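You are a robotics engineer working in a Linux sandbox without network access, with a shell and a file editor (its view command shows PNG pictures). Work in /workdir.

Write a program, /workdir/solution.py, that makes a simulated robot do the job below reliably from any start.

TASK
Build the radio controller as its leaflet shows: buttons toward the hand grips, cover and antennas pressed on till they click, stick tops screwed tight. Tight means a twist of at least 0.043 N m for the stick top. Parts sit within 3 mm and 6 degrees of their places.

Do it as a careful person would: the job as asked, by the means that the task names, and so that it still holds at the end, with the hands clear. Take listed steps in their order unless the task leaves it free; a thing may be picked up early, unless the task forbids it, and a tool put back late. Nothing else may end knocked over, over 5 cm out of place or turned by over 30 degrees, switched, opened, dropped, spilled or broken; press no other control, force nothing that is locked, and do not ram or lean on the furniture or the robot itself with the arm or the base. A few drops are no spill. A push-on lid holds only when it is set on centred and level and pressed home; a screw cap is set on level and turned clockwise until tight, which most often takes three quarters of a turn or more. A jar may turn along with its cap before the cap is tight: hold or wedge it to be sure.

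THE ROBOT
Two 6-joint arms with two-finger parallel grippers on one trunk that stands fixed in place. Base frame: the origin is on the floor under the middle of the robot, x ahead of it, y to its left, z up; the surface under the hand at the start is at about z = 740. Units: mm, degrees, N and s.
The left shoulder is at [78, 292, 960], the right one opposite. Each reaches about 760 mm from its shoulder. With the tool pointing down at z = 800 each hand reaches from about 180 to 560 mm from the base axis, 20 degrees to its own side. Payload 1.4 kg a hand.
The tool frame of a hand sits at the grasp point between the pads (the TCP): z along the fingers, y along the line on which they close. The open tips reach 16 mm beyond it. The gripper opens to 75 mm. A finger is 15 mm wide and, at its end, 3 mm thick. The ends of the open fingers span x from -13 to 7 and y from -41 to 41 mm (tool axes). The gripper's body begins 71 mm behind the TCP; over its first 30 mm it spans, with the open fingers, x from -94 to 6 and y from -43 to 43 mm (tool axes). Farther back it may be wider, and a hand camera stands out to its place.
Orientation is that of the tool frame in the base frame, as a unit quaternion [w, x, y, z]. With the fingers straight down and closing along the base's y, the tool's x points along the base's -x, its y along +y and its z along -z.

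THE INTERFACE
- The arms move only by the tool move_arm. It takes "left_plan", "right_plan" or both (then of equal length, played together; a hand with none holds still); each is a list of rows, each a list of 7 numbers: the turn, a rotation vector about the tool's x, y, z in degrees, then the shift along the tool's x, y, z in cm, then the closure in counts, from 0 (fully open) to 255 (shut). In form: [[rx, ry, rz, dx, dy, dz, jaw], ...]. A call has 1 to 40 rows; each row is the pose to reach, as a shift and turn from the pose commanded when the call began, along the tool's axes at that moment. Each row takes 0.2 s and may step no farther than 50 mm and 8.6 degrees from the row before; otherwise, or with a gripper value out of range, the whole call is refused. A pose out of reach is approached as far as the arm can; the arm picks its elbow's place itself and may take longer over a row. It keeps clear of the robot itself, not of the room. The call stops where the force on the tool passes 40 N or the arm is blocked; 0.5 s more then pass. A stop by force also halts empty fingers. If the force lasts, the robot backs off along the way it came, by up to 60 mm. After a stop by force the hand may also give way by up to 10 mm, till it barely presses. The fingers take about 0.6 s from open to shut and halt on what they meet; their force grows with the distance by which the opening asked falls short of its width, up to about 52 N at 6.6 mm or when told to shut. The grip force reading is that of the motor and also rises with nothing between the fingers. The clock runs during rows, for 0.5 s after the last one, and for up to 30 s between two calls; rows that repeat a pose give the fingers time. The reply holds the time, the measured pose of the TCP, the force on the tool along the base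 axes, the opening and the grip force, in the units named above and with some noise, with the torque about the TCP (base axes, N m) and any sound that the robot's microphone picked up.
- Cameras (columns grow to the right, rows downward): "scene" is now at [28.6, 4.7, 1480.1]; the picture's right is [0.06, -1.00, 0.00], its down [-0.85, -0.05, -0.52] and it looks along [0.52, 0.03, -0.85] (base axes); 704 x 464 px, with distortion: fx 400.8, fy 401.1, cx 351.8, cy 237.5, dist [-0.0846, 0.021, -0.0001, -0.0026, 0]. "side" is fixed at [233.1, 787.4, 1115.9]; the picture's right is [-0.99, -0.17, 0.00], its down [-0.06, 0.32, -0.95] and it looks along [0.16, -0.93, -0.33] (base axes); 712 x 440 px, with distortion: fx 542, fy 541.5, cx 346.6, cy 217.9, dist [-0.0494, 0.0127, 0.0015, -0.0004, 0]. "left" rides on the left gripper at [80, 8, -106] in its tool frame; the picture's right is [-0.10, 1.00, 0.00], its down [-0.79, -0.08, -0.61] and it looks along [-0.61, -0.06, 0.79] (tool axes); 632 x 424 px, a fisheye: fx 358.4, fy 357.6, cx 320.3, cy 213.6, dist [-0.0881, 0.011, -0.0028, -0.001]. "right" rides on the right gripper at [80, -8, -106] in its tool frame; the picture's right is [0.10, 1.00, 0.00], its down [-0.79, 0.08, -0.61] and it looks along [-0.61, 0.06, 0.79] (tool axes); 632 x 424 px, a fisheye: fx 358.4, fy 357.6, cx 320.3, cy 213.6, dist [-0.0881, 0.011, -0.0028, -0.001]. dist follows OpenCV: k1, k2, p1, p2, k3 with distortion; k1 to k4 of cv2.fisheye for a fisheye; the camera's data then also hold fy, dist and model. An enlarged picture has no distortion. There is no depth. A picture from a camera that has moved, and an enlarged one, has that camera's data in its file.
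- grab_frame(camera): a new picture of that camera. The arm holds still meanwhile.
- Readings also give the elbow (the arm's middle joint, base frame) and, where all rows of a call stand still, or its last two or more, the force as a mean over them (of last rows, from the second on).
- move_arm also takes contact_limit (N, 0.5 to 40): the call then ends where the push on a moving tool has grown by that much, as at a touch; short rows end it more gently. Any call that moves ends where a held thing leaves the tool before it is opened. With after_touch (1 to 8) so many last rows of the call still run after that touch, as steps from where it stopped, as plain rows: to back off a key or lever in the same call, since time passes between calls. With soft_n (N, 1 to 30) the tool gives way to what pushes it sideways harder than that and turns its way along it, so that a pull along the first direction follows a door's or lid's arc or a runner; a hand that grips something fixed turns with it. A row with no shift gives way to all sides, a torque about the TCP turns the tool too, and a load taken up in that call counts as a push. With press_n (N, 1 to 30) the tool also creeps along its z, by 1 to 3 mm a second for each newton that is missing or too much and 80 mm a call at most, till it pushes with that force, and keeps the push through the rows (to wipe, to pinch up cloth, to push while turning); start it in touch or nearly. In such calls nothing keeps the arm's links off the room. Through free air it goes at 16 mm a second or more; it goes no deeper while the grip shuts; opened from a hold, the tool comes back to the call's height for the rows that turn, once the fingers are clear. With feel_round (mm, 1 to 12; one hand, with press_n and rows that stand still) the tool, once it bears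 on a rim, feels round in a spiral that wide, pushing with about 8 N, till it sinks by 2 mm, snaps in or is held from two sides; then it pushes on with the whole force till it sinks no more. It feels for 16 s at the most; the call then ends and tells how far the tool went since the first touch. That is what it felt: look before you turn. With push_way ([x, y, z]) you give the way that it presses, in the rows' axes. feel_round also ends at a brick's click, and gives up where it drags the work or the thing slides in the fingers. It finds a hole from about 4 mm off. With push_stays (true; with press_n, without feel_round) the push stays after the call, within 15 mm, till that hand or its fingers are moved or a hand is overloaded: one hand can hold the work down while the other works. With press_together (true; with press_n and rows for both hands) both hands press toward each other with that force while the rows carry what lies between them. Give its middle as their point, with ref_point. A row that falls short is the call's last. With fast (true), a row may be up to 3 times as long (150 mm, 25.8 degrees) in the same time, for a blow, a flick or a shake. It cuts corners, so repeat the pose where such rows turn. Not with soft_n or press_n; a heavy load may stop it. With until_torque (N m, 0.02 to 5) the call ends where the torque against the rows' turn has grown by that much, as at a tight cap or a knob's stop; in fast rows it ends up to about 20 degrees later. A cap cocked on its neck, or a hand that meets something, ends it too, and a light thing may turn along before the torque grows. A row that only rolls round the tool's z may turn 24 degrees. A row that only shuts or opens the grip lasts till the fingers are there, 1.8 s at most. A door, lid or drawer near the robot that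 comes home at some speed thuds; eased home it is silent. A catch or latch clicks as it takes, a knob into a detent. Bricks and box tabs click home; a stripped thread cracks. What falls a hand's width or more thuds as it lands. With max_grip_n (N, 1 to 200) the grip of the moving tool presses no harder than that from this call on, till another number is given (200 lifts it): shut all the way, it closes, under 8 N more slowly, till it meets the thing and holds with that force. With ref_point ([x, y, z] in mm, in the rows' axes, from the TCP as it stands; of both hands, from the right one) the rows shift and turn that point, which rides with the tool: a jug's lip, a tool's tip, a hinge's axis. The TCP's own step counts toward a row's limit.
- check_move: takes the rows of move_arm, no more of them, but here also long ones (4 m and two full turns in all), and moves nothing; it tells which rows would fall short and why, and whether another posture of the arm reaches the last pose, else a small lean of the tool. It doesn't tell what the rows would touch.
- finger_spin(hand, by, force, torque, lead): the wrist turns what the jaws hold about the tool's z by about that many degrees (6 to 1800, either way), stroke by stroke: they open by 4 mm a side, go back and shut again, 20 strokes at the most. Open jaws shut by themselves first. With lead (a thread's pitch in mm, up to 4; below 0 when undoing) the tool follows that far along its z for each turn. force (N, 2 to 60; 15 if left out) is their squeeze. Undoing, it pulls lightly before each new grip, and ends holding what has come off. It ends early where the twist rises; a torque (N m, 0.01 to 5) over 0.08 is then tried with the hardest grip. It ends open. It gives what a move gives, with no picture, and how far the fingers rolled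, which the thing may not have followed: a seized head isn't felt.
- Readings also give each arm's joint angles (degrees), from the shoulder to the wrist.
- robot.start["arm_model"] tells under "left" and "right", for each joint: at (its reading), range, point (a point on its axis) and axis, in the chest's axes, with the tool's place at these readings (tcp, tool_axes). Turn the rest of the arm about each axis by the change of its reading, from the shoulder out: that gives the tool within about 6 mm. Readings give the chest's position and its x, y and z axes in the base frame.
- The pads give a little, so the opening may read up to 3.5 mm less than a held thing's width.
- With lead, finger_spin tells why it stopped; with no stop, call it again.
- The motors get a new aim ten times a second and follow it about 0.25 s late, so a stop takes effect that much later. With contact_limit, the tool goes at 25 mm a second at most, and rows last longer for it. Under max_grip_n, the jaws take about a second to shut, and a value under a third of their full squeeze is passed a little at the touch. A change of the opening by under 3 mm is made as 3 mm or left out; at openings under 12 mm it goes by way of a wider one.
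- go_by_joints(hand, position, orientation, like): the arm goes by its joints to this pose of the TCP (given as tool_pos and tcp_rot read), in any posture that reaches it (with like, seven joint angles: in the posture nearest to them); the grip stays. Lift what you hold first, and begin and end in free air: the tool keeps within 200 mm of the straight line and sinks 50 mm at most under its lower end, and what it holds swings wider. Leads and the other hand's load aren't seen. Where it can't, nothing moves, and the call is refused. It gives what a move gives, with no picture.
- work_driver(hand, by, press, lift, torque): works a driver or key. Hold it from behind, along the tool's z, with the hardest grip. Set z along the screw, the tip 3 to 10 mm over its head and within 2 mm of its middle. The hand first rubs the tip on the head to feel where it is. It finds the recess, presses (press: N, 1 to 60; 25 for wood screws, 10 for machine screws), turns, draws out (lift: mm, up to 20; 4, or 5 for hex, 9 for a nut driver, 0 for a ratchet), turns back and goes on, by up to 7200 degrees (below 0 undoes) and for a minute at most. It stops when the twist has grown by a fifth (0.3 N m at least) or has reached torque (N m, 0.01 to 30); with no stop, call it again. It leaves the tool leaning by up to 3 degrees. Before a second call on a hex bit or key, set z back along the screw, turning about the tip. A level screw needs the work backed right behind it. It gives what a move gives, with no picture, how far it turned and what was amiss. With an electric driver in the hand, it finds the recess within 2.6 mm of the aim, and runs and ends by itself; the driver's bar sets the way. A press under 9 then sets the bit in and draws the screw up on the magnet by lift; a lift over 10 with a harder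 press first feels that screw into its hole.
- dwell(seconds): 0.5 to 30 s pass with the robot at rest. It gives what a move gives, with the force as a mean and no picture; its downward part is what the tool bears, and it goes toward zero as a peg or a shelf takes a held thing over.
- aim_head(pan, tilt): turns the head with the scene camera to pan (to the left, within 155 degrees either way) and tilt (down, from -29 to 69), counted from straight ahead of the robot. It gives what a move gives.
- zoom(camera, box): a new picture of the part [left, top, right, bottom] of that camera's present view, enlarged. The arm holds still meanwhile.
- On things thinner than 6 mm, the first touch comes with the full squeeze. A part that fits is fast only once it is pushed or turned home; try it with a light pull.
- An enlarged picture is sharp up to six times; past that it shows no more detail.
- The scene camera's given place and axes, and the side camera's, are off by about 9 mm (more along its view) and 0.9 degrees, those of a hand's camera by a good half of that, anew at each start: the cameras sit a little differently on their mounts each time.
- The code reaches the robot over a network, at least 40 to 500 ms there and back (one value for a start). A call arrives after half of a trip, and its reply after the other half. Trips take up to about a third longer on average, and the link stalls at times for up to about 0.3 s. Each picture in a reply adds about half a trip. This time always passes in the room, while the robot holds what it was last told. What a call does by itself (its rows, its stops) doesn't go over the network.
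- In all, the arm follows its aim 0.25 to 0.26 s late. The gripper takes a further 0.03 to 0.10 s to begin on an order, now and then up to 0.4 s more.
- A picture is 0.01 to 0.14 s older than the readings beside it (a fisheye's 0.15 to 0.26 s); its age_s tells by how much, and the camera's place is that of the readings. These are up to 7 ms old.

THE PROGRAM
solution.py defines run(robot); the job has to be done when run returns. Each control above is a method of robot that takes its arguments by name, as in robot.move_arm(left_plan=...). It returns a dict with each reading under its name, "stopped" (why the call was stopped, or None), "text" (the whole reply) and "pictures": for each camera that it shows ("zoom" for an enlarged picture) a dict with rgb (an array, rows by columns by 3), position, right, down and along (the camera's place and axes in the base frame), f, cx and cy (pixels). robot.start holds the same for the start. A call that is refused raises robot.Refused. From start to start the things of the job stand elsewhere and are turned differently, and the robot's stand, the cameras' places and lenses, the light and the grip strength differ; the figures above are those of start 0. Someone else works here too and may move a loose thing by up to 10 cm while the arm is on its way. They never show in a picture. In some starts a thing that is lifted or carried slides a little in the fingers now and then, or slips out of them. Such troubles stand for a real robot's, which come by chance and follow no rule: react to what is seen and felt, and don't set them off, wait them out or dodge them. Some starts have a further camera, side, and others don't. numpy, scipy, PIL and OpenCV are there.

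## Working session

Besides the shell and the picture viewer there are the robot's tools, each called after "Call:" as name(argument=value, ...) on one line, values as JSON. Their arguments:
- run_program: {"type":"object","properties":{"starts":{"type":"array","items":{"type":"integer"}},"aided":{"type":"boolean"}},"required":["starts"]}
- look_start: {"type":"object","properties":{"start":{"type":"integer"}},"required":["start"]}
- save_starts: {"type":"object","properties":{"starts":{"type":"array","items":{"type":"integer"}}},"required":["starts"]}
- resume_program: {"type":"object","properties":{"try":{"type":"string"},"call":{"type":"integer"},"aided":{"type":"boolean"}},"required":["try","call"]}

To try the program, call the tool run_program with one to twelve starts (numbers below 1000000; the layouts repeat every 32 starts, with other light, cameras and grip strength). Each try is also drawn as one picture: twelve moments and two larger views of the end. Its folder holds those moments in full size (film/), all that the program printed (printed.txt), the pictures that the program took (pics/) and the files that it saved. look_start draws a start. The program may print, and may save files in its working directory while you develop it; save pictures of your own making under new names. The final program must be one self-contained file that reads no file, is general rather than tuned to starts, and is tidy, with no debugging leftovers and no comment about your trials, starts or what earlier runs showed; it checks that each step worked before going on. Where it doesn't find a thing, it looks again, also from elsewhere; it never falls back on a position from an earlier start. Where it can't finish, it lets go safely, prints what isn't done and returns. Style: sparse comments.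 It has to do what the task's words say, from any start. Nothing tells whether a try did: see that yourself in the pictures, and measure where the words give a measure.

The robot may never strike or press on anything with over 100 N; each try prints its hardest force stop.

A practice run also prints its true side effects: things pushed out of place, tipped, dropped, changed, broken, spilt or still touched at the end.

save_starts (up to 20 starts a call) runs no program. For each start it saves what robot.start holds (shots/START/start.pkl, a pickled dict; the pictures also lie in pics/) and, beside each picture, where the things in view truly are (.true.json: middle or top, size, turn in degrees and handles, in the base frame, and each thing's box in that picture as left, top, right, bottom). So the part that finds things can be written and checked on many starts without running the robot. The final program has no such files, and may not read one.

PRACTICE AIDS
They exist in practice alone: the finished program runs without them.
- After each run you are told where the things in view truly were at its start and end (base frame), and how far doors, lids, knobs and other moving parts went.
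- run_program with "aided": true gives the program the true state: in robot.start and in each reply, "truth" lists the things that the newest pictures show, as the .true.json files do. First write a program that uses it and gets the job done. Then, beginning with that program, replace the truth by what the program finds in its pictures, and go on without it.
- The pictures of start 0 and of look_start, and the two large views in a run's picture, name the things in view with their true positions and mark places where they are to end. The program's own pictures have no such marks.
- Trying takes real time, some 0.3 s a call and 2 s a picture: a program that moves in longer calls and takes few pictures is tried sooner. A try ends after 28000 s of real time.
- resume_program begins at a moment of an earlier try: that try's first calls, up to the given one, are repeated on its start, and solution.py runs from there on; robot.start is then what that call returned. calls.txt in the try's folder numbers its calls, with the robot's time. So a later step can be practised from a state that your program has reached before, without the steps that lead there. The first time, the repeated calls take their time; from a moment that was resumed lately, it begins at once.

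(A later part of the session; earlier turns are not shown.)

```bash
cd /workdir/dev; cat src/g_eyes.py src/h_space.py
```

```text
# -------------------------------------------------------------------- eyes

# Colour of the patch that gives a thing away, its least and greatest width, and its height.
TELLS = {'cover': ('teal', 12, 40, 14), 'red': ('red', 20, 62, 16), 'blue': ('blue', 20, 62, 16),
         'battery': ('yellow', 18, 58, 12), 'module': ('orange', 14, 50, 14), 'strip': ('white', 28, 85, 6),
         'antenna': ('black', 14, 36, 45), 'top': ('grey', 7, 26, 9)}
MAT_TINT = np.array([0.86, 1.0, 1.17])
LEAFLET_PLACES = np.array([flat(x, y, np.degrees(np.arctan2(y, x)) - 90 + yaw)[:3] for yaw in range(-42, 43, 6)
                           for x, y in grid(range(260, 780, 20), range(-600, 600, 20))], np.float32)


def distort(lens, pts):
    K = np.array([[lens['f'], 0, lens['cx']], [0, lens.get('fy', lens['f']), lens['cy']], [0, 0, 1]])
    project = cv2.fisheye.projectPoints if lens.get('model') == 'fisheye' else cv2.projectPoints
    dist = np.array(lens.get('dist', np.zeros(5)), float)
    return project(np.array(pts, float).reshape(1, -1, 3), np.zeros(3), np.zeros(3), K, dist)[0].reshape(-1, 2)


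def straighten(pic):
    h, w = pic['rgb'].shape[:2]
    f, w = (0.85 * pic['f'], int(1.3 * w)) if pic.get('model') == 'fisheye' else (pic['f'], w)
    w, h = w // 8 * 8, h // 8 * 8
    u, v = np.meshgrid(np.arange(3.5, w, 8) - w / 2, np.arange(3.5, h, 8) - h / 2)
    where = distort(pic, np.dstack([u, v, np.full_like(u, f)])).reshape(*u.shape, 2)
    where = cv2.resize(where.astype(np.float32), (w, h))
    return dict(rgb=cv2.remap(pic['rgb'], where, None, cv2.INTER_LINEAR), f=f, cx=w / 2, cy=h / 2,
                filled=cv2.remap(np.ones(pic['rgb'].shape[:2], np.uint8), where, None, cv2.INTER_NEAREST))


def white_gains(rgb):
    px = cv2.blur(rgb, (5, 5))[::3, ::3].reshape(-1, 3) + 1.0
    pale = px[(px.max(1) < 251) & (px.max(1) < 1.12 * px[:, 0]) & (px.min(1) > 0.7 * px.max(1))]
    if len(pale) < 100:
        return np.ones(3)
    white = np.median(pale[pale.min(1) >= np.percentile(pale.min(1), 94)], 0)
    return white.mean() / white


def convincing(fit, edges=0.5, seen=0.13):
    return fit is not None and fit.edges > edges + 0.12 * ramp(fit.colour, 0.5, 0) and fit.seen > seen


def merit(fit):
    return fit.score - 0.4 * ramp(fit.seen, 0.6, 0.2) if convincing(fit, 0.55, 0.25) else 0.0


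class Eyes:
    def __init__(self, robot, world):
        self.robot, self.world, self.lenses = robot, world, robot.start['pictures']
        self.gains = {name: white_gains(pic['rgb']) for name, pic in self.lenses.items()}
        self.leaflet_score, self.mat_seen = 0.7, 0

    def view(self, name, pic):
        return View(pic, self.world.cameras[name], self.gains[name])

    def balanced(self, name, pic):
        """A view whose colours are set right by the mat round the known things."""
        view, samples = self.view(name, pic), []
        back = inv(view.camera.pose())
        for thing in self.world.things:
            if thing.found and thing.parent is self.world.room:
                ring = apply(back, at_height(thing.middle()[:2] + circle(thing.shape.radius + 15, n=16), TABLE))
                ring = ring[view.clear(ring, self.occluders(view, thing, back @ thing.pose()))]
                samples += list(view.read(view.rgb, ring) + 1.0)
        if len(samples) > 45:
            tints = unit(np.array(samples))
            blueness = tints[:, 2] / tints[:, 0]
            self.gains[name] = unit(MAT_TINT) / np.median(tints[blueness > 0.85 * np.percentile(blueness, 80)], 0)
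        return self.view(name, pic)

    def zoom(self, name, point, radius):
        """An enlarged view of a ball in the room, or None if the camera doesn't face it."""
        lens, c = self.lenses[name], apply(inv(self.world.cameras[name].pose()), point)
        if c[2] < 0.5 * norm(c):
            return None
        size = np.array(lens['rgb'].shape[1::-1])
        across = unit(np.cross(c, (0, 1, 0)))
        rim = c + circle(min(radius, 0.55 * c[2]), n=12) @ np.array([across, np.cross(unit(c), across)])
        uv = distort(lens, rim)
        middle, half = (uv.max(0) + uv.min(0)) / 2, np.maximum(np.ptp(uv, axis=0) / 2, size / 11)
        low, high = np.clip([middle - half, middle + half], 0, size)
        if (high - low < half).any():
            return None
        with contextlib.suppress(self.robot.Refused):
            return self.view(name, self.robot.zoom(camera=name, box=[int(v) for v in (*low, *high)])['pictures']['zoom'])

    def calibrate(self, hand):
        """Learn where a hand's camera sits from the fingertips in its picture."""
        world, arm = self.world, self.world.arms[hand]
        view, shape = self.zoom(hand, arm.pose()[:3, 3], arm.gap / 2 + 28), fingertips_shape(arm.gap)
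        T, S = world.expect(view.camera, arm)
        depths = (-2, -1, 0, 1, 2) if S[1, 1] > 4 else (0,)
        starts = [view.search(shape, frame((0, 0, 5 * k)) @ T, 3 * S[1, 1] ** 0.5 + 1)[1] for k in depths]
        fits = [fit for start in starts if convincing(fit := view.fit(shape, start, T, S))]
        if fits:
            world.observe(view.camera, arm, max(fits, key=lambda fit: fit.edges))
        return bool(fits)

    def occluders(self, view, thing, T):
        """What may hide a thing that has the pose T in the camera's frame."""
        back, middle = inv(view.camera.pose()), apply(T, thing.shape.middle)
        bodies = [(t.shape, T @ t.T if t.parent is thing else back @ t.pose())
                  for t in self.world.things + [self.world.leaflet] if t.found and t is not thing]
        for arm in self.world.arms.values():
            own = arm is view.camera.parent
            bodies.append((gripper_shape(round(arm.gap, 1), 0.7 if own else 5), back @ arm.pose()))
            bodies += [] if own else [(shape, back @ link) for shape, link in zip(LINKS, arm.links)]
        out = []
        for shape, pose in bodies:
            c = apply(pose, shape.middle)
            if norm(c - middle * np.clip(c @ middle / (middle @ middle), 0, 1)) < shape.radius + thing.shape.radius:
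                out.append((shape, pose))
        return out

    def ranked(self, view, thing, starts, reach):
        """The starting poses slid to where they suit the picture, with their scores, the best first."""
        found = [view.search(thing.shape, T, reach, self.occluders(view, thing, T)) for T in starts]
        return sorted(found, key=lambda pair: -pair[0])

    def match(self, view, thing, starts, reach, spread, prior=None):
        shape = thing.shape
        if reach > 3:
            found = self.ranked(view, thing, starts, reach)
            starts = [T for score, T in found[:3] if score > 0.85 * found[0][0]]
        fits = [view.fit(shape, T, T if prior is None else prior, spread, self.occluders(view, thing, T),
                         1.6 + 0.04 * shape.radius) for T in starts]
        return max(filter(None, fits), key=lambda fit: fit.score, default=None)

    def measure(self, view, thing, extra=0.0):
        T, S = self.world.expect(view.camera, thing)
        S, shape = S + extra, thing.shape
        step = np.degrees(6 / shape.radius)
        n = int(min(2.5 * S[5, 5] ** 0.5, shape.period / 2) / step + 0.5)
        starts = [T @ flat(0, 0, step * k, 0) for k in range(-n, n + 1)]
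        return self.match(view, thing, starts, 2.5 * np.trace(S[:3, :3]) ** 0.5, S, T)

    def shows(self, view, thing):
        T = self.world.relative(view.camera, thing)[0]
        return view.features(thing.shape, T, self.occluders(view, thing, T))[4]

    def track(self, view, thing, may_shift=True):
        """Fit a thing where it is expected, or else a little off that place."""
        world, mover = self.world, thing.parent if thing.fixed else thing
        if view is None or not thing.found:
            return None
        fit = self.measure(view, thing)
        if may_shift and (not convincing(fit, 0.62) or world.surprise(view.camera, thing, fit) > 30):
            play = ((3, 0.7, 3), (1.5, 6, 1.5)) if isinstance(thing.parent, Arm) else ((5, 5, 0.3), (0.3, 0.3, 5))
            extra, M = spread_in(mover.T, *play), carry(inv(mover.pose()) @ thing.pose())
            other = self.measure(view, thing, M @ extra @ M.T)
            if convincing(other, 0.55, 0.35) and (fit is None or other.score > fit.score + 0.06
                                                  or world.surprise(view.camera, thing, fit) > 30):
                fit = other
                world.loosen(mover, extra)
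        if not convincing(fit) or world.surprise(view.camera, thing, fit) > 60:
            return None
        world.observe(view.camera, thing, fit)
        return fit

    def on_table(self, view, colour, least, most, height):
        C, out = view.camera.pose(), []
        for ray, angle in view.patches(colour):
            ray = C[:3, :3] @ ray
            distance = (C[2, 3] - TABLE - height) / max(-ray[2], 1e-3)
            p = C[:3, 3] + distance * ray
            if least < distance * angle ** 0.5 < most and p[0] > 100 and min(norm(p - b) for b in BASE.values()) < 900 \
                    and all(norm(p - q) > 9 for _, q in out):
                out.append((angle, p))
        return [p for _, p in sorted(out, key=lambda found: -found[0])]

    def hints(self, view, thing):
        """Places on the mat, as poses, where a view suggests that a thing may be."""
        if thing.kind == 'shell':
            red, blue, teal, orange = (self.on_table(view, colour, 12, 62, 28 if colour in ('teal', 'orange') else 12)
                                       for colour in ('red', 'blue', 'teal', 'orange'))
            places = [flat(*(a + b)[:2] / 2, bearing(b - a)) for a in red for b in blue if 68 < norm(b - a) < 118]
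            places += [flat(*a[:2], bearing(b - a) - 90) @ frame((0, -8, 0))
                       for a in teal for b in orange if 25 < norm(b - a) < 45]
        else:
            places = [flat(*p[:2]) for p in self.on_table(view, *TELLS[thing.kind])]
        if thing.kind == 'antenna' and self.world.strip.found:
            places = [self.world.strip.pose() @ frame((x, 0, STRIP_TOP)) for x in (-27, 27)] + places
        taken = [t for t in self.world.things if t.found and {t.kind, thing.kind} != {'strip', 'antenna'}]
        back, eye, out = inv(view.camera.pose()), view.camera.pose()[:3, 3], []
        for T in places:
            ring = apply(back @ T, at_height(circle(norm(thing.shape.size[:2]) / 2 + 14, n=24), 0))
            around = 1 if T[2, 3] > TABLE + 4 else view.read(view.colour('mat'), ring).mean()
            if around > 0.25 and not any(t.hides(eye, apply(T, (0, 0, 4)))
                                         or t.kind == thing.kind and norm((t.pose() - T)[:2, 3]) < 14 for t in taken):
                out.append((-around, T))
        return [T for _, T in sorted(out, key=lambda found: found[0])[:4]]

    def identify(self, view, thing, place):
        """Test whether a thing stands about there, and if so enter it in the world."""
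        world, shape, before = self.world, thing.shape, (thing.T, thing.placed)
        step = min(15.0, np.degrees(13 / shape.radius))
        yaws = (-12, -6, 0, 6, 12) if thing.kind == 'shell' else np.arange(0, max(shape.period, 1), step)
        if thing.kind == 'antenna' and not (world.strip.found and norm((world.strip.pose() - place)[:2, 3]) > 55):
            place = flat(*place[:2, 3], 0, TABLE + STRIP_TOP)
        world.stand(thing, place, 60, 60)
        T, S = world.expect(view.camera, thing)
        ranges = (-0.08, 0, 0.08) if S[3, 3] + S[4, 4] > 3 else (0,)
        starts = [frame(k * T[:3, 3]) @ T @ flat(0, 0, yaw, 0) for k in ranges for yaw in yaws]
        fit = self.match(view, thing, starts, 6 + 0.2 * shape.radius, S)
        if convincing(fit, 0.55, 0.5) and fit.score > 0.9 and fit.colour > 0.2:
            pose = view.camera.pose() @ fit.T
            world.stand(thing, flat(*pose[:2, 3], yaw_of(pose), place[2, 3]), 60, 60)
            if world.surprise(view.camera, thing, fit) < 40:
                world.observe(view.camera, thing, fit)
                return True
        (thing.T, thing.placed), thing.found = before, False
        return False

    def any_pose(self, view, thing, point, reach):
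        """The best fit of a thing near a point, on its foot or its side, level or perched on something else."""
        shape, back = thing.shape, inv(view.camera.pose())
        perched = self.world.nearest([np.r_[point[:2], TABLE + 5]]) < shape.radius + reach
        step = min(15.0, np.degrees(8 / shape.radius))
        leans = grid((-16, 0, 16), (-16, 0, 16)) if perched else [(0, 0)]
        fits = []
        for rest, period in ((np.eye(4), max(shape.period, 1)), (shape.lying, 360 * (thing.kind != 'cover'))):
            height = TABLE + apply(rest, shape.middle)[2] + 12 * perched
            middle = apply(back, point) * (view.camera.pose()[2, 3] - height) / (view.camera.pose()[2, 3] - point[2])
            starts = [frame(middle, (back @ flat(0, 0, yaw) @ rest)[:3, :3]) @ frame(-shape.middle)
                      for yaw in np.arange(0, period, step)]
            for _, T in self.ranked(view, thing, starts, reach)[:3]:
                middle = apply(T, shape.middle)
                starts = [frame(middle + depth * unit(middle), turn(back[:3, :2] @ lean) @ T[:3, :3]) @ frame(-shape.middle)
                          for lean in leans for depth in ((-16, 0, 14) if perched and middle[2] < 400 else (0,))]
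                spread = spread_in(inv(back) @ T, (30, 30, 10), (15, 15, 30))
                if fit := self.match(view, thing, starts, 8, spread):
                    fits.append(self.match(view, thing, [fit.T], 0, spread) or fit)
        return max(fits, key=merit, default=None)

    def find_fallen(self, name, view, thing):
        """Seek a thing in any pose: where it was last, and at patches of its colour near there."""
        shape, last, eye = thing.shape, thing.middle(), view.camera.pose()
        (colour, least, most, _), known = TELLS[thing.kind], [t for t in self.world.things if t.found]
        spots = [p for p in self.on_table(view, colour, 0.7 * least, 1.3 * most, 15) if 15 < norm((p - last)[:2]) < 300]
        spots.sort(key=lambda p: norm(p - last) + 200 * any(t.hides(eye[:3, 3], p) for t in known))
        fits, need = [], max(1.2 - 0.015 * thing.vain_looks, 1.05)
        for point, reach in [(np.r_[last[:2], min(last[2], TABLE + 25)], 30)] + [(p, 14) for p in spots[:3]]:
            close = self.zoom(name, point, shape.radius + reach + 4)
            if merit(fit := close and self.any_pose(close, thing, point, reach)) > need:
                behind = apply(eye, 1.2 * apply(fit.T, shape.middle))
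                fits += [fit] * all(t.kind != thing.kind or not t.hides(eye[:3, 3], behind) for t in known)
        if fits:
            self.enter_fallen(view, thing, max(fits, key=merit))
        thing.vain_looks = 0 if thing.found else thing.vain_looks + 1

    def enter_fallen(self, view, thing, fit):
        """Enter a thing as resting on the mat if the fit and its neighbours allow that, or else as perched on them."""
        world, shape, eye, before = self.world, thing.shape, view.camera.pose(), (thing.T, thing.placed)
        rest, play = (shape.lying, LYING) if lean_of(eye @ fit.T) > 48 else (np.eye(4), STANDING)
        if rest is shape.lying and not shape.period:
            fit = fit.turned(bearing((eye @ fit.T)[2]) - 90)
        pose, rim = eye @ fit.T, shape.edges[::3, :3]
        sight = apply(pose, shape.middle) - eye[:3, 3]
        spot = eye[:3, 3] + sight * (TABLE + apply(rest, shape.middle)[2] - eye[2, 3]) / sight[2]
        level = flat(*spot[:2], yaw_of(pose @ inv(rest))) @ rest
        choices = [(level, play)] * int(world.nearest(apply(level, rim)) > -3)
        if world.nearest(apply(pose, rim)) < 12 and -8 < shape.heights(pose).min() - TABLE < 50:
            choices.append((pose, PERCHED))
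        for T, play in choices:
            world.stand(thing, T, 60, 60, play)
            if world.surprise(view.camera, thing, fit) < 20:
                world.observe(view.camera, thing, fit)
                if play is PERCHED and world.shell.shape.box_distance(apply(inv(world.shell.pose()) @ T, rim)).min() < 8:
                    world.attach(thing, world.shell)
                return
        (thing.T, thing.placed), thing.found = before, False

    def find_leaflet(self, view):
        world, leaflet = self.world, self.world.leaflet
        back, scores = inv(view.camera.pose()).astype(np.float32), 0
        contrast = cv2.blur(view.colour('white') - view.colour('mat'), (5, 5))
        for sign, spots in zip((1, -1), leaflet.shape.spots.values()):
            pts = np.swapaxes(LEAFLET_PLACES @ np.c_[spots[:, :3], np.ones(len(spots))].T.astype(np.float32), 1, 2)
            scores += sign * view.read(contrast, pts @ back[:3, :3].T + back[:3, 3]).mean(1)
        if scores.max() > self.leaflet_score:
            self.leaflet_score = scores.max()
            best = LEAFLET_PLACES[scores.argmax()]
            world.stand(leaflet, flat(*best[:2, 3], yaw_of(best)), 12, 3)
            self.track(view, leaflet)

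    def seems_gone(self, view, thing):
        """Whether the mat shows where the thing should be."""
        T = self.world.relative(view.camera, thing)[0]
        spots = np.vstack(list(view.features(thing.shape, T, self.occluders(view, thing, T))[3].values()))
        return len(spots) > 3 and view.read(view.colour('mat'), apply(T, spots)).mean() > 0.3

    def scan(self, name, landmarks=()):
        """Look over all that a camera sees: check the things that are known and seek the others."""
        world, pic = self.world, straighten(self.robot.grab_frame(camera=name)['pictures'][name])
        view = self.balanced(name, pic)
        for thing in world.things:
            if thing.found and thing.parent is world.room and self.shows(view, thing) > 0.6 \
                    and (thing in landmarks or self.seems_gone(view, thing)):
                close = self.zoom(name, thing.middle(), 1.3 * thing.shape.radius + 14)
                if close and not self.track(close, thing) and self.seems_gone(close, thing):
                    world.lose(thing)
        for thing in world.things:
            if thing.astray and not thing.found:
                self.find_fallen(name, view, thing)
            for place in [] if thing.found else self.hints(view, thing):
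                close = self.zoom(name, apply(place, thing.shape.middle), 1.15 * thing.shape.radius + 14)
                if close and self.identify(close, thing, place):
                    break
        if name == 'scene' and landmarks:
            view = self.balanced(name, pic)
            self.find_leaflet(view)
            self.mat_seen = np.maximum(self.mat_seen, cv2.erode(view.colour('mat'), None))
            spots = apply(inv(view.camera.pose()), TABLE_SPOTS)
            world.lay_mat(view.read(self.mat_seen, spots) > 0.8, view.read(view.colour('white'), spots))


# -------------------------------------------------------------- free space

# Points of the gripper, each with the distance that the controller keeps between it and the robot's base plate.
GUARD = np.array([(x, y, z, 36) for x in (-89, -42, 5) for y in (-62, -31, 0, 31, 62) for z in (-69, -55)]
                 + [(-6, s * (36 - z / 4.6), z, 48) for s in (-1, 1) for z in (13, -9, -31, -53)] + [(90, 0, -120, 54)])
# Ways to bend a path, in degrees round the arm's base and in mm away from it.
DETOURS = ((0, 0), (0, -70), (0, 60), (12, -30), (-12, -30), (0, -150))
# How far the hand may go beyond the mat's edge, behind which there may be a wall.
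HEM = 11.0


def other(hand):
    return HANDS[hand == 'left']


def lookout(hand, inward, radius, tilt=0, z=1000):
    azimuth = inward if hand == 'right' else -inward
    return tool_down(np.r_[(BASE[hand] + radius * turn((0, 0, azimuth))[:, 0])[:2], z], azimuth, tilt)


def lookout_over(hand, point):
    way = (point - BASE[hand])[:2]
    return lookout(hand, bearing(way) * (1 if hand == 'right' else -1), np.clip(norm(way) - 80, 260, 450), 0, 900)


def berth(world, hand):
    """Where an idle hand waits: as far to its own side as is known to be free."""
    space, skin = Space(world, hand), gripper_skin(hand, 45)
    poses = [lookout(hand, inward, 220, 0, 970) for inward in range(-15, 31, 5)]
    return next((T for T in poses if space.wall_room(space.swept(T, skin)) > 12), poses[-1])


class Space:
    """What one hand has to keep clear of, with the other hand where it is or at the pose `idle`."""

    def __init__(self, world, hand, without=(), idle=None):
        self.hand, self.arm, self.inland = hand, world.arms[hand], world.inland
        self.things = [(t.shape, t.pose(), 0 if t.built or t is world.shell else 2.5) for t in world.things
                       if t.placed and t not in without and not isinstance(t.parent, Arm)]
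        self.rods = np.array([(*apply(T, (0, 0, z)), 5 + 2 * margin) for shape, T, margin in self.things
                              for z in np.arange(shape.size[2] - 4, 30, -8)]).reshape(-1, 4)
        links = chain(other(hand), solve_arm(other(hand), world.arms[other(hand)].pose() if idle is None else idle)[0])
        self.tall = [(world.leaflet.shape, world.leaflet.pose(), 14 + 3 * world.bumps)] * world.leaflet.placed
        known = [world.mat, world.open_air] + [b[:2] + circle(150, 50, 0, 12) for b in BASE.values()]
        known += [t.pose()[:2, 3] + circle(22, n=12) for t in world.things + [world.leaflet]
                  if t.placed and not isinstance(t.parent, Arm)]
        self.tall += [(gripper_shape(75, 18), links[-1], 30), (LINKS[2], links[2], 25), (LINKS[3], links[3], 30)]
        self.walls = ConvexHull(np.vstack(known)).equations + [0, 0, 6 * world.bumps]

    def swept(self, T, skin):
        """Points of the hand and the wrist for a tool pose."""
        return np.vstack([apply(T, skin), apply(chain(self.hand, solve_arm(self.hand, T)[0])[3], WRIST_SKIN)])

    def wall_room(self, pts):
        return -(pts[:, :2] @ self.walls[:, :2].T + self.walls[:, 2]).max()

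    def rod_room(self, T, gap):
        """The hand's distance from thin upright things, which could slip between the points of its skin."""
        return (gripper_shape(round(gap), 0).distance(apply(inv(T), self.rods[:, :3])) - self.rods[:, 3]).min(initial=60)

    def room(self, pts, bodies, hem=0.0):
        least = min(2 * (pts[:, 2].min() - TABLE), self.wall_room(pts) + hem, 30)
        for shape, T, margin in bodies:
            near = pts[norm(pts[:, :2] - apply(T, shape.middle)[:2]) < shape.radius + margin + max(least, 0)]
            if len(near):
                least = min(least, shape.distance(apply(inv(T), near)).min() - margin)
        return least

    def passes_over(self, pts, height):
        pts = pts[pts[:, 2] < TABLE + 110 + height] - height * UP
        return not len(pts) or pts[:, 2].min() > TABLE and all(
            shape.box_distance(apply(inv(T), pts)).min() > 8 for shape, T, _ in self.things)

    def strain(self, T):
        """0 for a pose in easy reach, up to about 1 at the arm's limits, infinite beyond."""
        a, spare = self.arm.joints_for(T)
        slack, room = min((a - JOINT_LOW).min(), (JOINT_HIGH - a).min()), 30
        if spare < Arm.SPARE or slack < 0:
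            return np.inf
        if T[0, 3] < 345:
            pts = apply(chain(self.hand, a)[-1], GUARD[:, :3])
            plate = np.hypot(np.maximum(pts[:, 0] - 130, 0), np.maximum(np.abs(pts[:, 2] - 826) - 24, 0))
            room = min((plate - GUARD[:, 3]).min(), norm((pts[-1] - BASE[self.hand])[:2]) - 86)
        return np.inf if room < 2 else ramp(spare, 30, 3) ** 2 + ramp(slack, 8, 0) ** 2 + ramp(room, 12, 2) ** 2

    def eased(self, T):
        """The pose itself, or a near one that is within reach and clear of the base plate."""
        T = self.arm.within_reach(T)
        a = self.arm.joints_for(T)[0]
        way = -turn((0, 0, a[0]))[:, 0] if a[3] > JOINT_HIGH[3] else np.array([1, 0, 0])
        shifts = (0, 2, 4, 7, 11, 16, 24, 34) if T[0, 3] < 300 or a[3] > JOINT_HIGH[3] else ()
        return next((P for shift in shifts if self.strain(P := frame(shift * way) @ T) < np.inf), T)

    def polar(self, T):
        a, wrist = solve_arm(self.hand, T)[0], apply(T, -WRIST_TO_TCP) - BASE[self.hand]
        return np.array([a[0], norm(wrist[:2]), T[2, 3], a[1:4].sum(), a[4], a[5]])

    def from_polar(self, u):
        """The pose for such values or a slightly lower one, if the arm can take it."""
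        R = turn((0, 0, u[0])) @ turn((0, u[3], 0)) @ turn((u[4], 0, 0)) @ turn((0, 0, u[5])) @ FLIP
        x, y, _ = BASE[self.hand] + u[1] * turn((0, 0, u[0]))[:, 0] + R @ WRIST_TO_TCP
        return next((T for drop in (0, 10, 20) if self.strain(T := self.eased(frame((x, y, u[2] - drop), R))) < np.inf), None)

    def curve(self, first, last, detour, height):
        """Closely spaced polar values along a bent path at a height."""
        angles = np.linspace(0, np.pi, 40)
        us = first + np.outer((1 - np.cos(angles)) / 2, last - first) + np.outer(np.sin(angles), (*detour, 0, 0, 0, 0))
        us[:, 2] = np.maximum(us[:, 2], height)
        marks = np.r_[0, np.cumsum(np.abs(np.diff(us, axis=0) / (1.8, 16, 40, 5, 5, 7)).max(1) + 1e-6)]
        return np.transpose([np.interp(np.linspace(0, marks[-1], 3 + int(marks[-1])), marks, values) for values in us.T])

    def climbs(self, low, high, skin):
        """Whether the way between a pose and one that may not be right above it is as free as the lower one."""
        rooms = [self.room(self.swept(blend(low, high, s), skin), self.things) for s in np.linspace(0, 0.8, 5)]
        return min(rooms) > min(rooms[0], 5) - 2.5

    def route(self, goal, skin, gap, laden):
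        """Tool poses that lead up, across and down to the goal, as low as is safe and with a load over the mat."""
        ends = self.arm.pose(), goal
        (first, last), rooms = map(self.polar, ends), [self.room(self.swept(T, skin), self.tall) for T in ends]
        brink = min(-5, *(self.wall_room(self.swept(T, skin)) - 1 for T in ends))
        inland = min(70, *(self.inland(T[:2, 3]) - 8 for T in ends)) if laden else -np.inf
        rules = dict.fromkeys([(16, 1, 4, inland), (9, 8, 0, inland), (9, 8, 0, -np.inf)] * int(rooms[1] > -HEM - 2))
        for (lift, give, gain, inland), height in grid(rules, np.arange(min(first[2], last[2]), 1090, 15)):
            for detour in DETOURS:
                us, path = self.curve(first, last, detour, height), []
                for k, u in enumerate(us):
                    if (T := self.from_polar(u)) is None or laden and self.inland(T[:2, 3]) < inland:
                        break
                    pts, need = self.swept(T, skin), min(rooms[0] + gain * k, rooms[1] + gain * (len(us) - 1 - k), 3) - give
                    if self.room(pts, self.tall) < need or self.wall_room(pts) < brink \
                            or not self.passes_over(pts, lift) or self.rod_room(raised(T, -lift), gap) < 0:
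                        break
                    path.append(T)
                if len(path) == len(us) and self.climbs(ends[0], path[0], skin) and self.climbs(goal, path[-1], skin):
                    return path + [goal]
                if not 0 < len(path) < len(us) - 1:
                    break
        return None
```

```bash
cd /workdir/dev; cat src/i_motion.py src/j_plan.py
```

```text
# ------------------------------------------------------------------ motion

# How far a joint's aim has to lead it before it moves, in degrees.
BAND = np.array([0.14, 0.35, 0.31, 0.24, 0.19, 0.19])
# N m for each degree between a joint and its aim.
STIFFNESS = np.array([1.3, 1.25, 1.25, 0.27, 0.27, 0.27])


class Trouble(Exception):
    """Something went wrong that another try may mend."""


class Stuck(Exception):
    """The job can't be finished."""


class Motion:
    """Moves the tools to true poses, keeping track of what the joints were last told."""

    def __init__(self, robot, world):
        self.robot, self.world = robot, world
        self.aim = {hand: arm.joints for hand, arm in world.arms.items()}
        self.jaw = {hand: 0 for hand in HANDS}
        self.clicks = 0

    def play(self, hand, aims, gap=None, free=True, **options):
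        arm, back = self.world.arms[hand], inv(chain(hand, self.aim[hand])[-1])
        if gap is not None:
            self.jaw[hand] = int(np.clip(round(255 * (1 - gap / 75)), 0, 255))
        steps = [back @ chain(hand, a)[-1] for a in aims]
        rows = [[*map(float, turn_of(D)), *map(float, D[:3, 3] / 10), self.jaw[hand]] for D in steps]
        try:
            before, reply = arm.joints, self.robot.move_arm(**{hand + '_plan': rows}, **options)
        except self.robot.Refused as refusal:
            raise Trouble(f'a move of the {hand} arm was refused: {refusal}')
        arm.read(reply)
        self.world.shake(arm, (0.95 if free else 0.5) * np.exp(-np.abs(arm.joints - before).sum() / 40))
        self.clicks += 'snap' in reply['text'] or 'click' in reply['text']
        self.world.bumps += 'leant on' in reply['text']
        self.aim[hand] = aims[-1]
        if reply['stopped'] or 'out of reach' in reply['text']:
            self.aim[hand] = arm.joints
            raise Trouble(f"{hand} arm: {str(reply['stopped'] or 'out of reach').split(';')[0]}")
        if free:
            # In free air, what the joints miss beyond their friction is the load's weight or an error of the aim.
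            miss = arm.joints - functools.reduce(lambda a, aim: np.clip(a, aim - BAND, aim + BAND), aims, before)
            if np.abs(miss).max() > 4.5 or 'leant on' in reply['text']:
                raise Trouble(f'the {hand} arm is held back by something')
            self.aim[hand] = aims[-1] + 0.2 * miss / max(1, np.abs(miss).max())
        return reply

    def settle(self, hand):
        """Wait till the arm has stopped swinging."""
        arm = self.world.arms[hand]
        for _ in range(5):
            before = arm.joints
            self.play(hand, [self.aim[hand]])
            if np.abs(arm.joints - before).max() < 0.45:
                break

    def relax(self, hand):
        self.play(hand, np.linspace(self.aim[hand], self.world.arms[hand].joints, 6)[1:], free=False)

    def leads(self, hand, joints):
        """Aims that make the joints follow a path in spite of their friction."""
        last, side, aims = self.world.arms[hand].joints, 0, []
        for a in joints:
            side, last = np.clip(side + (a - last) / 0.07, -1, 1), a
            aims.append(a + side * BAND)
        return aims

    def steps(self, hand, poses, pace):
        """Joint angles for rows through the poses, eased at both ends, at up to `pace` mm a row."""
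        arm = self.world.arms[hand]
        poses = [arm.pose()] + [arm.within_reach(T) for T in poses]
        lengths = [max(d / pace, angle / 7.5, 1e-6) for d, angle in map(gap_between, poses, poses[1:])]
        marks = np.r_[0, np.cumsum(lengths)]
        n = int(np.ceil(marks[-1] + (1.7 if marks[-1] * pace > 15 else 0)))
        speed = np.minimum(np.minimum(np.arange(n) + 1.3, n - np.arange(n) - 0.2) / 2.6, 1)
        at = np.interp(np.cumsum(speed) / speed.sum() * marks[-1], marks, np.arange(len(poses)))
        return [arm.joints_for(blend(poses[k], poses[k + 1], s - k))[0]
                for s, k in zip(at, np.minimum(at.astype(int), len(poses) - 2))]

    def follow(self, hand, poses, pace=12.0, gap=None, free=True):
        aims = self.leads(hand, self.steps(hand, poses, pace))
        for k in range(0, len(aims), 40):
            self.play(hand, aims[k:k + 40], gap, free)

    def travel(self, hand, goal, gap=None):
        arm, held, space = self.world.arms[hand], self.world.held(hand), Space(self.world, hand)
        goal, skin = space.eased(goal), gripper_skin(hand, gap or arm.gap)[::2]
        skin = np.vstack([skin, apply(held.T, held.shape.skin())]) if held else skin
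        if (path := space.route(goal, skin, gap or arm.gap, bool(held))) is None:
            if arm.pose()[2, 3] < TABLE + 130:
                self.rise(hand, 20)
            raise Trouble(f'the {hand} arm has no clear way')
        self.follow(hand, path, 25 if held else 34, gap)
        self.settle(hand)
        if gap_between(arm.pose(), goal)[0] > 16:
            raise Trouble(f'the {hand} arm falls short of its goal')

    def rise(self, hand, height):
        space = Space(self.world, hand)
        self.follow(hand, [space.eased(raised(space.arm.pose(), h)) for h in np.linspace(0, height, 5)[1:]], 9)

    def grip(self, hand, gap, force=200):
        return self.play(hand, [self.aim[hand]] * (2 if force == 200 else 5), gap, free=False, max_grip_n=force)

    def twist(self, hand, point):
        """Torque in N m that the tool feels about the vertical through a point."""
        reply = self.play(hand, [self.aim[hand]] * 8, free=False)
        lever = (self.world.arms[hand].pose()[:3, 3] - point) / 1000
        return reply[hand + '_moment'][2] + np.cross(lever, reply[hand + '_force'])[2]

    def press(self, hand, point, force, rows=4):
        """Bear straight down at a point, by aiming each joint as far beyond its place as that force takes."""
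        arm = self.world.arms[hand]
        T = arm.pose()
        lever = (carry(inv(T) @ frame(point)) @ arm.levers(arm.links))[2]
        lead = -np.degrees(lever) / 1000 * force / STIFFNESS
        aim = arm.joints + lead + np.clip(lead, -BAND, BAND) * 0.7
        return self.play(hand, np.linspace(self.aim[hand], aim, rows + 1)[1:], free=False)


# ---------------------------------------------------------------- planning

# Sides to pinch as (heading, width), heights for the fingers' lowest point, and how high the pinched wall is.
HOLDS = {'red': ([(0, 40)], (12.5,), 22), 'blue': ([(0, 40)], (12.5,), 22),
         'battery': ([(0, 30), (90, 46)], (12.3,), 20.6), 'module': ([(0, 14), (90, 44)], (13.5, 17), 25.7),
         'cover': ([(0, 58), (180, 58)], (4.5,), 14.2), 'top': ([(0, 15)], (4,), 16.6),
         'antenna': ([(0, 13.5)], (24, 36, 48), 84)}
# How far from its foot a part is pinched when it lies on its side.
WAISTS = {'red': (13,), 'blue': (13,), 'battery': (13,), 'module': (16,), 'top': (10,), 'antenna': (36, 52), 'cover': ()}
TILTS = (-35, -30, -24, -12, 0, 8, 16, 23, 30, 36, 41, 45, 48, 51, 54, 56, 58, 60)
# How far the hand may lean sideways to fetch a part that it can't get otherwise.
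ROLLS = collections.defaultdict(lambda: (0, 7, 14), cover=(0,), antenna=(0,), top=(0, 14, 25, 33))
Way = collections.namedtuple('Way', 'cost take leave final', defaults=(np.inf, None, None, False))
PAD = np.array([(x, 0, z) for z in np.arange(-12, TIP + 0.1) for x in np.arange(FINGER_EDGE, -30, -1)
                if x > np.interp(-z, -FINGER[:, 0], FINGER[:, 1])])


class Grasp:
    """A tool pose in a part's frame. One with `slack` is askew or off centre, and only fit to fetch the part."""

    def __init__(self, heading, width, low, wall, tilt, spot=(0, 0), skew=0, slack=0, rest=np.eye(4), roll=0):
        T = flat(0, 0, heading + skew, 0) @ frame(R=turn((roll, 0, 0))) @ tool_down((0, 0, 0), 0, tilt)
        pad = apply(T, PAD)
        lift = low - pad[:, 2].min()
        touch = pad[pad[:, 2] + lift < min(wall, low + 13)].mean(0)
        self.T = inv(rest) @ frame((*(spot - touch[:2]), lift)) @ T
        self.point = apply(inv(rest), (*spot, touch[2] + lift))
        self.across = (inv(rest) @ flat(0, 0, heading))[:3, 1]
        self.width, self.tilt, self.skew, self.roll, self.slack = width, tilt, skew, roll, slack


def usable(kind, grasps):
    return [g for g in grasps if SHAPES[kind].distance(apply(g.T, BODY_SKIN)).min() > 5]


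@functools.cache
def square_grasps(kind):
    sides, lows, wall = HOLDS[kind]
    return usable(kind, [Grasp(*side, low, wall, tilt) for side in sides for low in lows for tilt in TILTS])


@functools.cache
def lying_grasps(kind):
    shape, width = SHAPES[kind], HOLDS[kind][0][-1][1]
    low = max(shape.size[1] / 2 - 6, 2.5)
    grasps = [Grasp(heading, width, low, shape.size[1], tilt, (0, shape.size[2] / 2 - waist), rest=shape.lying)
              for heading in (-90, 90) for waist in WAISTS[kind] for tilt in TILTS]
    return [g for g in usable(kind, grasps) if apply(shape.lying @ g.T, gripper_skin('left', width))[:, 2].min() > 2]


@functools.cache
def rough_grasps(kind, roll):
    (sides, lows, wall), shape, out = HOLDS[kind], SHAPES[kind], []
    if kind == 'cover':
        return [Grasp(heading, 14, 7, wall, tilt, (x, 0), slack=2)
                for heading, x, tilt in grid((-90, 90), (-66.5, 66.5), (-20, -10, 0, 10, 20))]
    for (heading, width), tilt in grid(sides, TILTS):
        low = wall - 7 if tilt > 50 and kind != 'antenna' else lows[-1]
        low = wall / 2 if roll and shape.period else low
        length, ahead = shape.size[:2].sum() - width, turn((0, 0, heading))[:2, 0]
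        skews = [s for s in range(-42, 43, 14) if np.tan(np.radians(abs(s))) <= length / width * bool(shape.period)]
        for skew, shift in grid(skews, {0, 7 - length / 2, length / 2 - 7} if shape.period else (-1.5,)):
            slack = width * np.cos(np.radians(skew)) + min(length, 34) * np.sin(np.radians(abs(skew))) - width + 1
            out += [Grasp(heading, width, low, wall, tilt, shift * ahead, skew, slack + roll / 7, roll=r) for r in {-roll, roll}]
    return usable(kind, out)


class Hold:
    """A grasp by one hand of a part at `pose`, whose frame is turned by `twist`, with `spare` mm to open the fingers."""

    def __init__(self, cost, hand, grasp, pose=None, twist=None, spare=0):
        self.cost, self.hand, self.grasp, self.pose, self.twist, self.spare = cost, hand, grasp, pose, twist, spare

    def tool(self):
        return self.pose @ self.twist @ self.grasp.T

    def opening(self):
        return self.grasp.width + self.grasp.slack + self.spare


def cheapest(holds, count):
    """For each hand the cheapest holds that can be had."""
    holds = sorted((h for h in holds if h.cost < np.inf), key=lambda h: h.cost)
    kept = {h for hand in HANDS for h in [k for k in holds if k.hand == hand][:count]}
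    return [h for h in holds if h in kept]


def easiest(ways):
    return min([Way(), *ways], key=lambda way: way.cost)


class Planner:
    def __init__(self, world, part, without=()):
        self.world, self.part, self.shape = world, part, part.shape
        self.spaces = {hand: Space(world, hand, (part, *without), berth(world, other(hand))) for hand in HANDS}
        self.twists = [flat(0, 0, yaw, 0) for yaw in range(0, 360, self.shape.period or 15)]
        self.toll = 2.0 if part.kind == 'antenna' else 1.5

    def bad_luck(self, hand, T):
        return sum(np.exp(-norm(np.divide(gap_between(T, tool), (30, 20))) ** 2)
                   for unlucky, tool in self.part.mishaps if unlucky == hand)

    def crowding(self, hand, T, gap):
        space = self.spaces[hand]
        pts = space.swept(T, gripper_skin(hand, gap))
        room = space.room(np.vstack([pts, pts[::2] + 45 * UP]), space.things + space.tall, HEM)
        room = min(room, space.rod_room(T, gap) / 2)
        return np.inf if room < -0.3 else 1.5 * ramp(room, 8, 0) ** 3 + 3 * ramp(space.wall_room(pts), 14, -HEM) ** 2

    def blindness(self, hand, T, pose):
        """The share of the part that tall things hide from the hand's camera."""
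        eye = apply(T, self.world.cameras[hand].T[:3, 3])
        pts = apply(pose, self.shape.middle) + np.outer(np.linspace(-0.5, 0.5, 5) * self.shape.size[1], T[:3, 1])
        return np.mean(sum(shape.hides(apply(inv(P), eye), apply(inv(P), pts)) for shape, P, _ in self.spaces[hand].things
                           if shape.size[2] > 50) > 0)

    def hold(self, hand, grasp, pose, twists=None):
        """The easiest way for a hand to have that grasp at that pose."""
        space, best = self.spaces[hand], Hold(np.inf, hand, grasp)
        for twist in twists or self.twists:
            T = pose @ twist @ grasp.T
            if T[2, 2] > -0.4 or abs(T[2, 1]) > 0.6:
                continue
            cost = space.strain(T) + ((180 - lean_of(T)) / 45) ** 2 + (4 * T[2, 1]) ** 2 + lean_of(twist) / 15 \
                + grasp.point[2] / 150 + (1.5 + (grasp.skew / 35) ** 2) * bool(grasp.slack)
            if cost < best.cost:
                cost += 0.3 * space.strain(space.eased(raised(T, 20))) + 0.7 * self.bad_luck(hand, T)
            for spare, toll in ((10, 0), (3.5, 1)):
                if cost + toll < best.cost:
                    total = cost + toll + self.crowding(hand, T, grasp.width + grasp.slack + spare)
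                    if total < best.cost and (total := total + 4 * self.blindness(hand, T, pose)) < best.cost:
                        best = Hold(total, hand, grasp, pose, twist, spare)
        return best

    def holds(self, grasps, pose):
        return [self.hold(hand, grasp, pose) for hand, grasp in grid(HANDS, grasps)]

    def free_spots(self, rest, yaws, count=16):
        """Poses on the mat with room to set the part down."""
        space = self.spaces['left']
        things, radius = space.things + space.tall[:-3], norm(apply(rest, self.shape.skin())[:, :2]).max()
        spots = TABLE_SPOTS[::3, ::3].reshape(-1, 3)
        spots = spots[self.world.inland(spots[:, :2]) > 30 + radius / 2]

        def room(pts):
            return np.min([shape.distance(apply(inv(T), at_height(pts[:, :2], TABLE + 3))) for shape, T, _ in things], 0)
        far = np.array([norm(spots[:, :2] - b[:2]) for b in BASE.values()])
        plenty = 130 if self.part.kind == 'antenna' else 50
        worth = np.minimum(room(spots) - radius, plenty) - 0.4 * (far.max(0) - 470).clip(0) - (far.min(0) - 480).clip(0)
        worth -= (290 - spots[:, 0]).clip(0) + 0.4 * (80 - self.world.inland(spots[:, :2])).clip(0)
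        chosen = []
        for spot in spots[np.argsort(-worth)]:
            if len(chosen) < count and all(norm(spot - near) > 35 for near in chosen):
                chosen.append(spot)
        places = [flat(*spot[:2], yaw) @ rest for spot, yaw in grid(chosen, yaws)]
        return [T for T in places if room(apply(T, self.shape.edges[::3, :3])).min() > 10]

    def upright_spots(self, count=16):
        return self.free_spots(np.eye(4), range(0, self.shape.period or 1, 30), count)

    def stood_up(self, hold, place):
        """The hold with which a part is left standing at a place, if need be tipped on an edge so that it falls upright."""
        if self.part.kind == 'antenna' or hold.grasp.T[2, 2] < -0.9:
            return self.hold(hold.hand, hold.grasp, place)
        axis = hold.grasp.across
        edge = np.cross(axis, UP) * self.shape.size / 2
        tips = [frame(s * edge, turn(s * angle * axis)) @ frame(-s * edge)
                for s, angle in grid((-1, 1), (8, 15) if self.part.lies() else (4,) * (hold.grasp.tilt > 50))]
        return self.hold(hold.hand, hold.grasp, place, [twist @ tip for tip, twist in grid([np.eye(4)] + tips, self.twists)])

    def stopover(self, takes, places, onward):
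        """The best way to put the part at one of the places, so that one of the holds `onward` can be had there."""
        ways = []
        for place in places if takes and onward else []:
            rest = min(h.cost + self.hold(h.hand, h.grasp, place).cost for h in onward)
            for take in takes if rest < np.inf else []:
                stop = self.stood_up(take, place) if lean_of(place) < 1 else self.hold(take.hand, take.grasp, place)
                ways.append(Way(take.cost + stop.cost + rest + self.toll, take, stop))
        return easiest(ways)

    def takes(self):
        kind, pose = self.part.kind, self.part.pose()
        if self.part.lies():
            return self.holds(lying_grasps(kind), pose)
        takes = self.holds(square_grasps(kind), pose)
        for roll in ROLLS[kind]:
            if min(h.cost for h in takes) > 4 + roll / 10:
                takes += self.holds(rough_grasps(kind, roll), pose)
        return takes

    def plan(self, goal, held=None, due=True):
        """The holds at which to take the part and to leave it, at the goal or at a stop on the way."""
        @functools.cache
        def seat(hand, grasp):
            hold = Hold(np.inf, hand, grasp) if grasp.slack else self.hold(hand, grasp, goal)
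            if hold.cost < np.inf:
                spare = self.world.arms[hand].joints_for(hold.tool())[1]
                hold.cost += ((180 - lean_of(grasp.T)) / 34) ** 4 + 2 * ramp(spare, 20, 5)
            return hold
        kind, lies = self.part.kind, self.part.lies()
        takes = [held] if held else cheapest(self.takes(), 200)
        direct = easiest(Way(t.cost + seat(t.hand, t.grasp).cost, t, seat(t.hand, t.grasp), True) for t in takes if due)
        seats = cheapest([seat(*way) for way in grid(HANDS, square_grasps(kind))], 2)
        if not takes or not seats or direct.cost <= takes[0].cost + seats[0].cost + self.toll:
            return direct
        steep = [t for t in takes if t.grasp.T[2, 2] < -0.4]
        way = easiest([direct, self.stopover(cheapest(steep, 6 if lies else 3), self.upright_spots(8 if lies else 16), seats)])
        if lies and not way.take:
            grasps = [g for g in lying_grasps(kind) if g.T[2, 2] < -0.4]
            onward = cheapest([self.stood_up(Hold(0, hand, grasp), place)
                               for hand, grasp, place in grid(HANDS, grasps, self.upright_spots(2))], 8)
            way = self.stopover(cheapest(takes, 2), self.free_spots(self.shape.lying, range(0, 360, 45), 5), onward)
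        return way

    def strokes(self):
        """The hold from which a stick top is best turned, and how far it turns clockwise from there."""
        pose, best = flat(*self.part.pose()[:2, 3], 0, self.part.pose()[2, 3]), (np.inf, None, 0)
        for hand, grasp in grid(HANDS, square_grasps('top')):
            costs = []
            for twist in self.twists:
                T = raised(pose, -THREAD) @ twist @ grasp.T
                cost = self.spaces[hand].strain(T) + (grasp.tilt / 60) ** 2
                costs.append(cost if cost == np.inf else cost + 0.5 * (self.crowding(hand, T, 23) + self.bad_luck(hand, T)))
            for k, n in grid(range(len(costs)), range(2, 15)):
                cost = 14 / n + 0.6 * max(costs[k - i] for i in range(n + 1))
                if cost < best[0]:
                    best = cost, Hold(cost, hand, grasp, pose, self.twists[k], 9), 15 * n
        if best[1] is None:
            raise Trouble('no way to turn the stick top')
        return best[1:]
```

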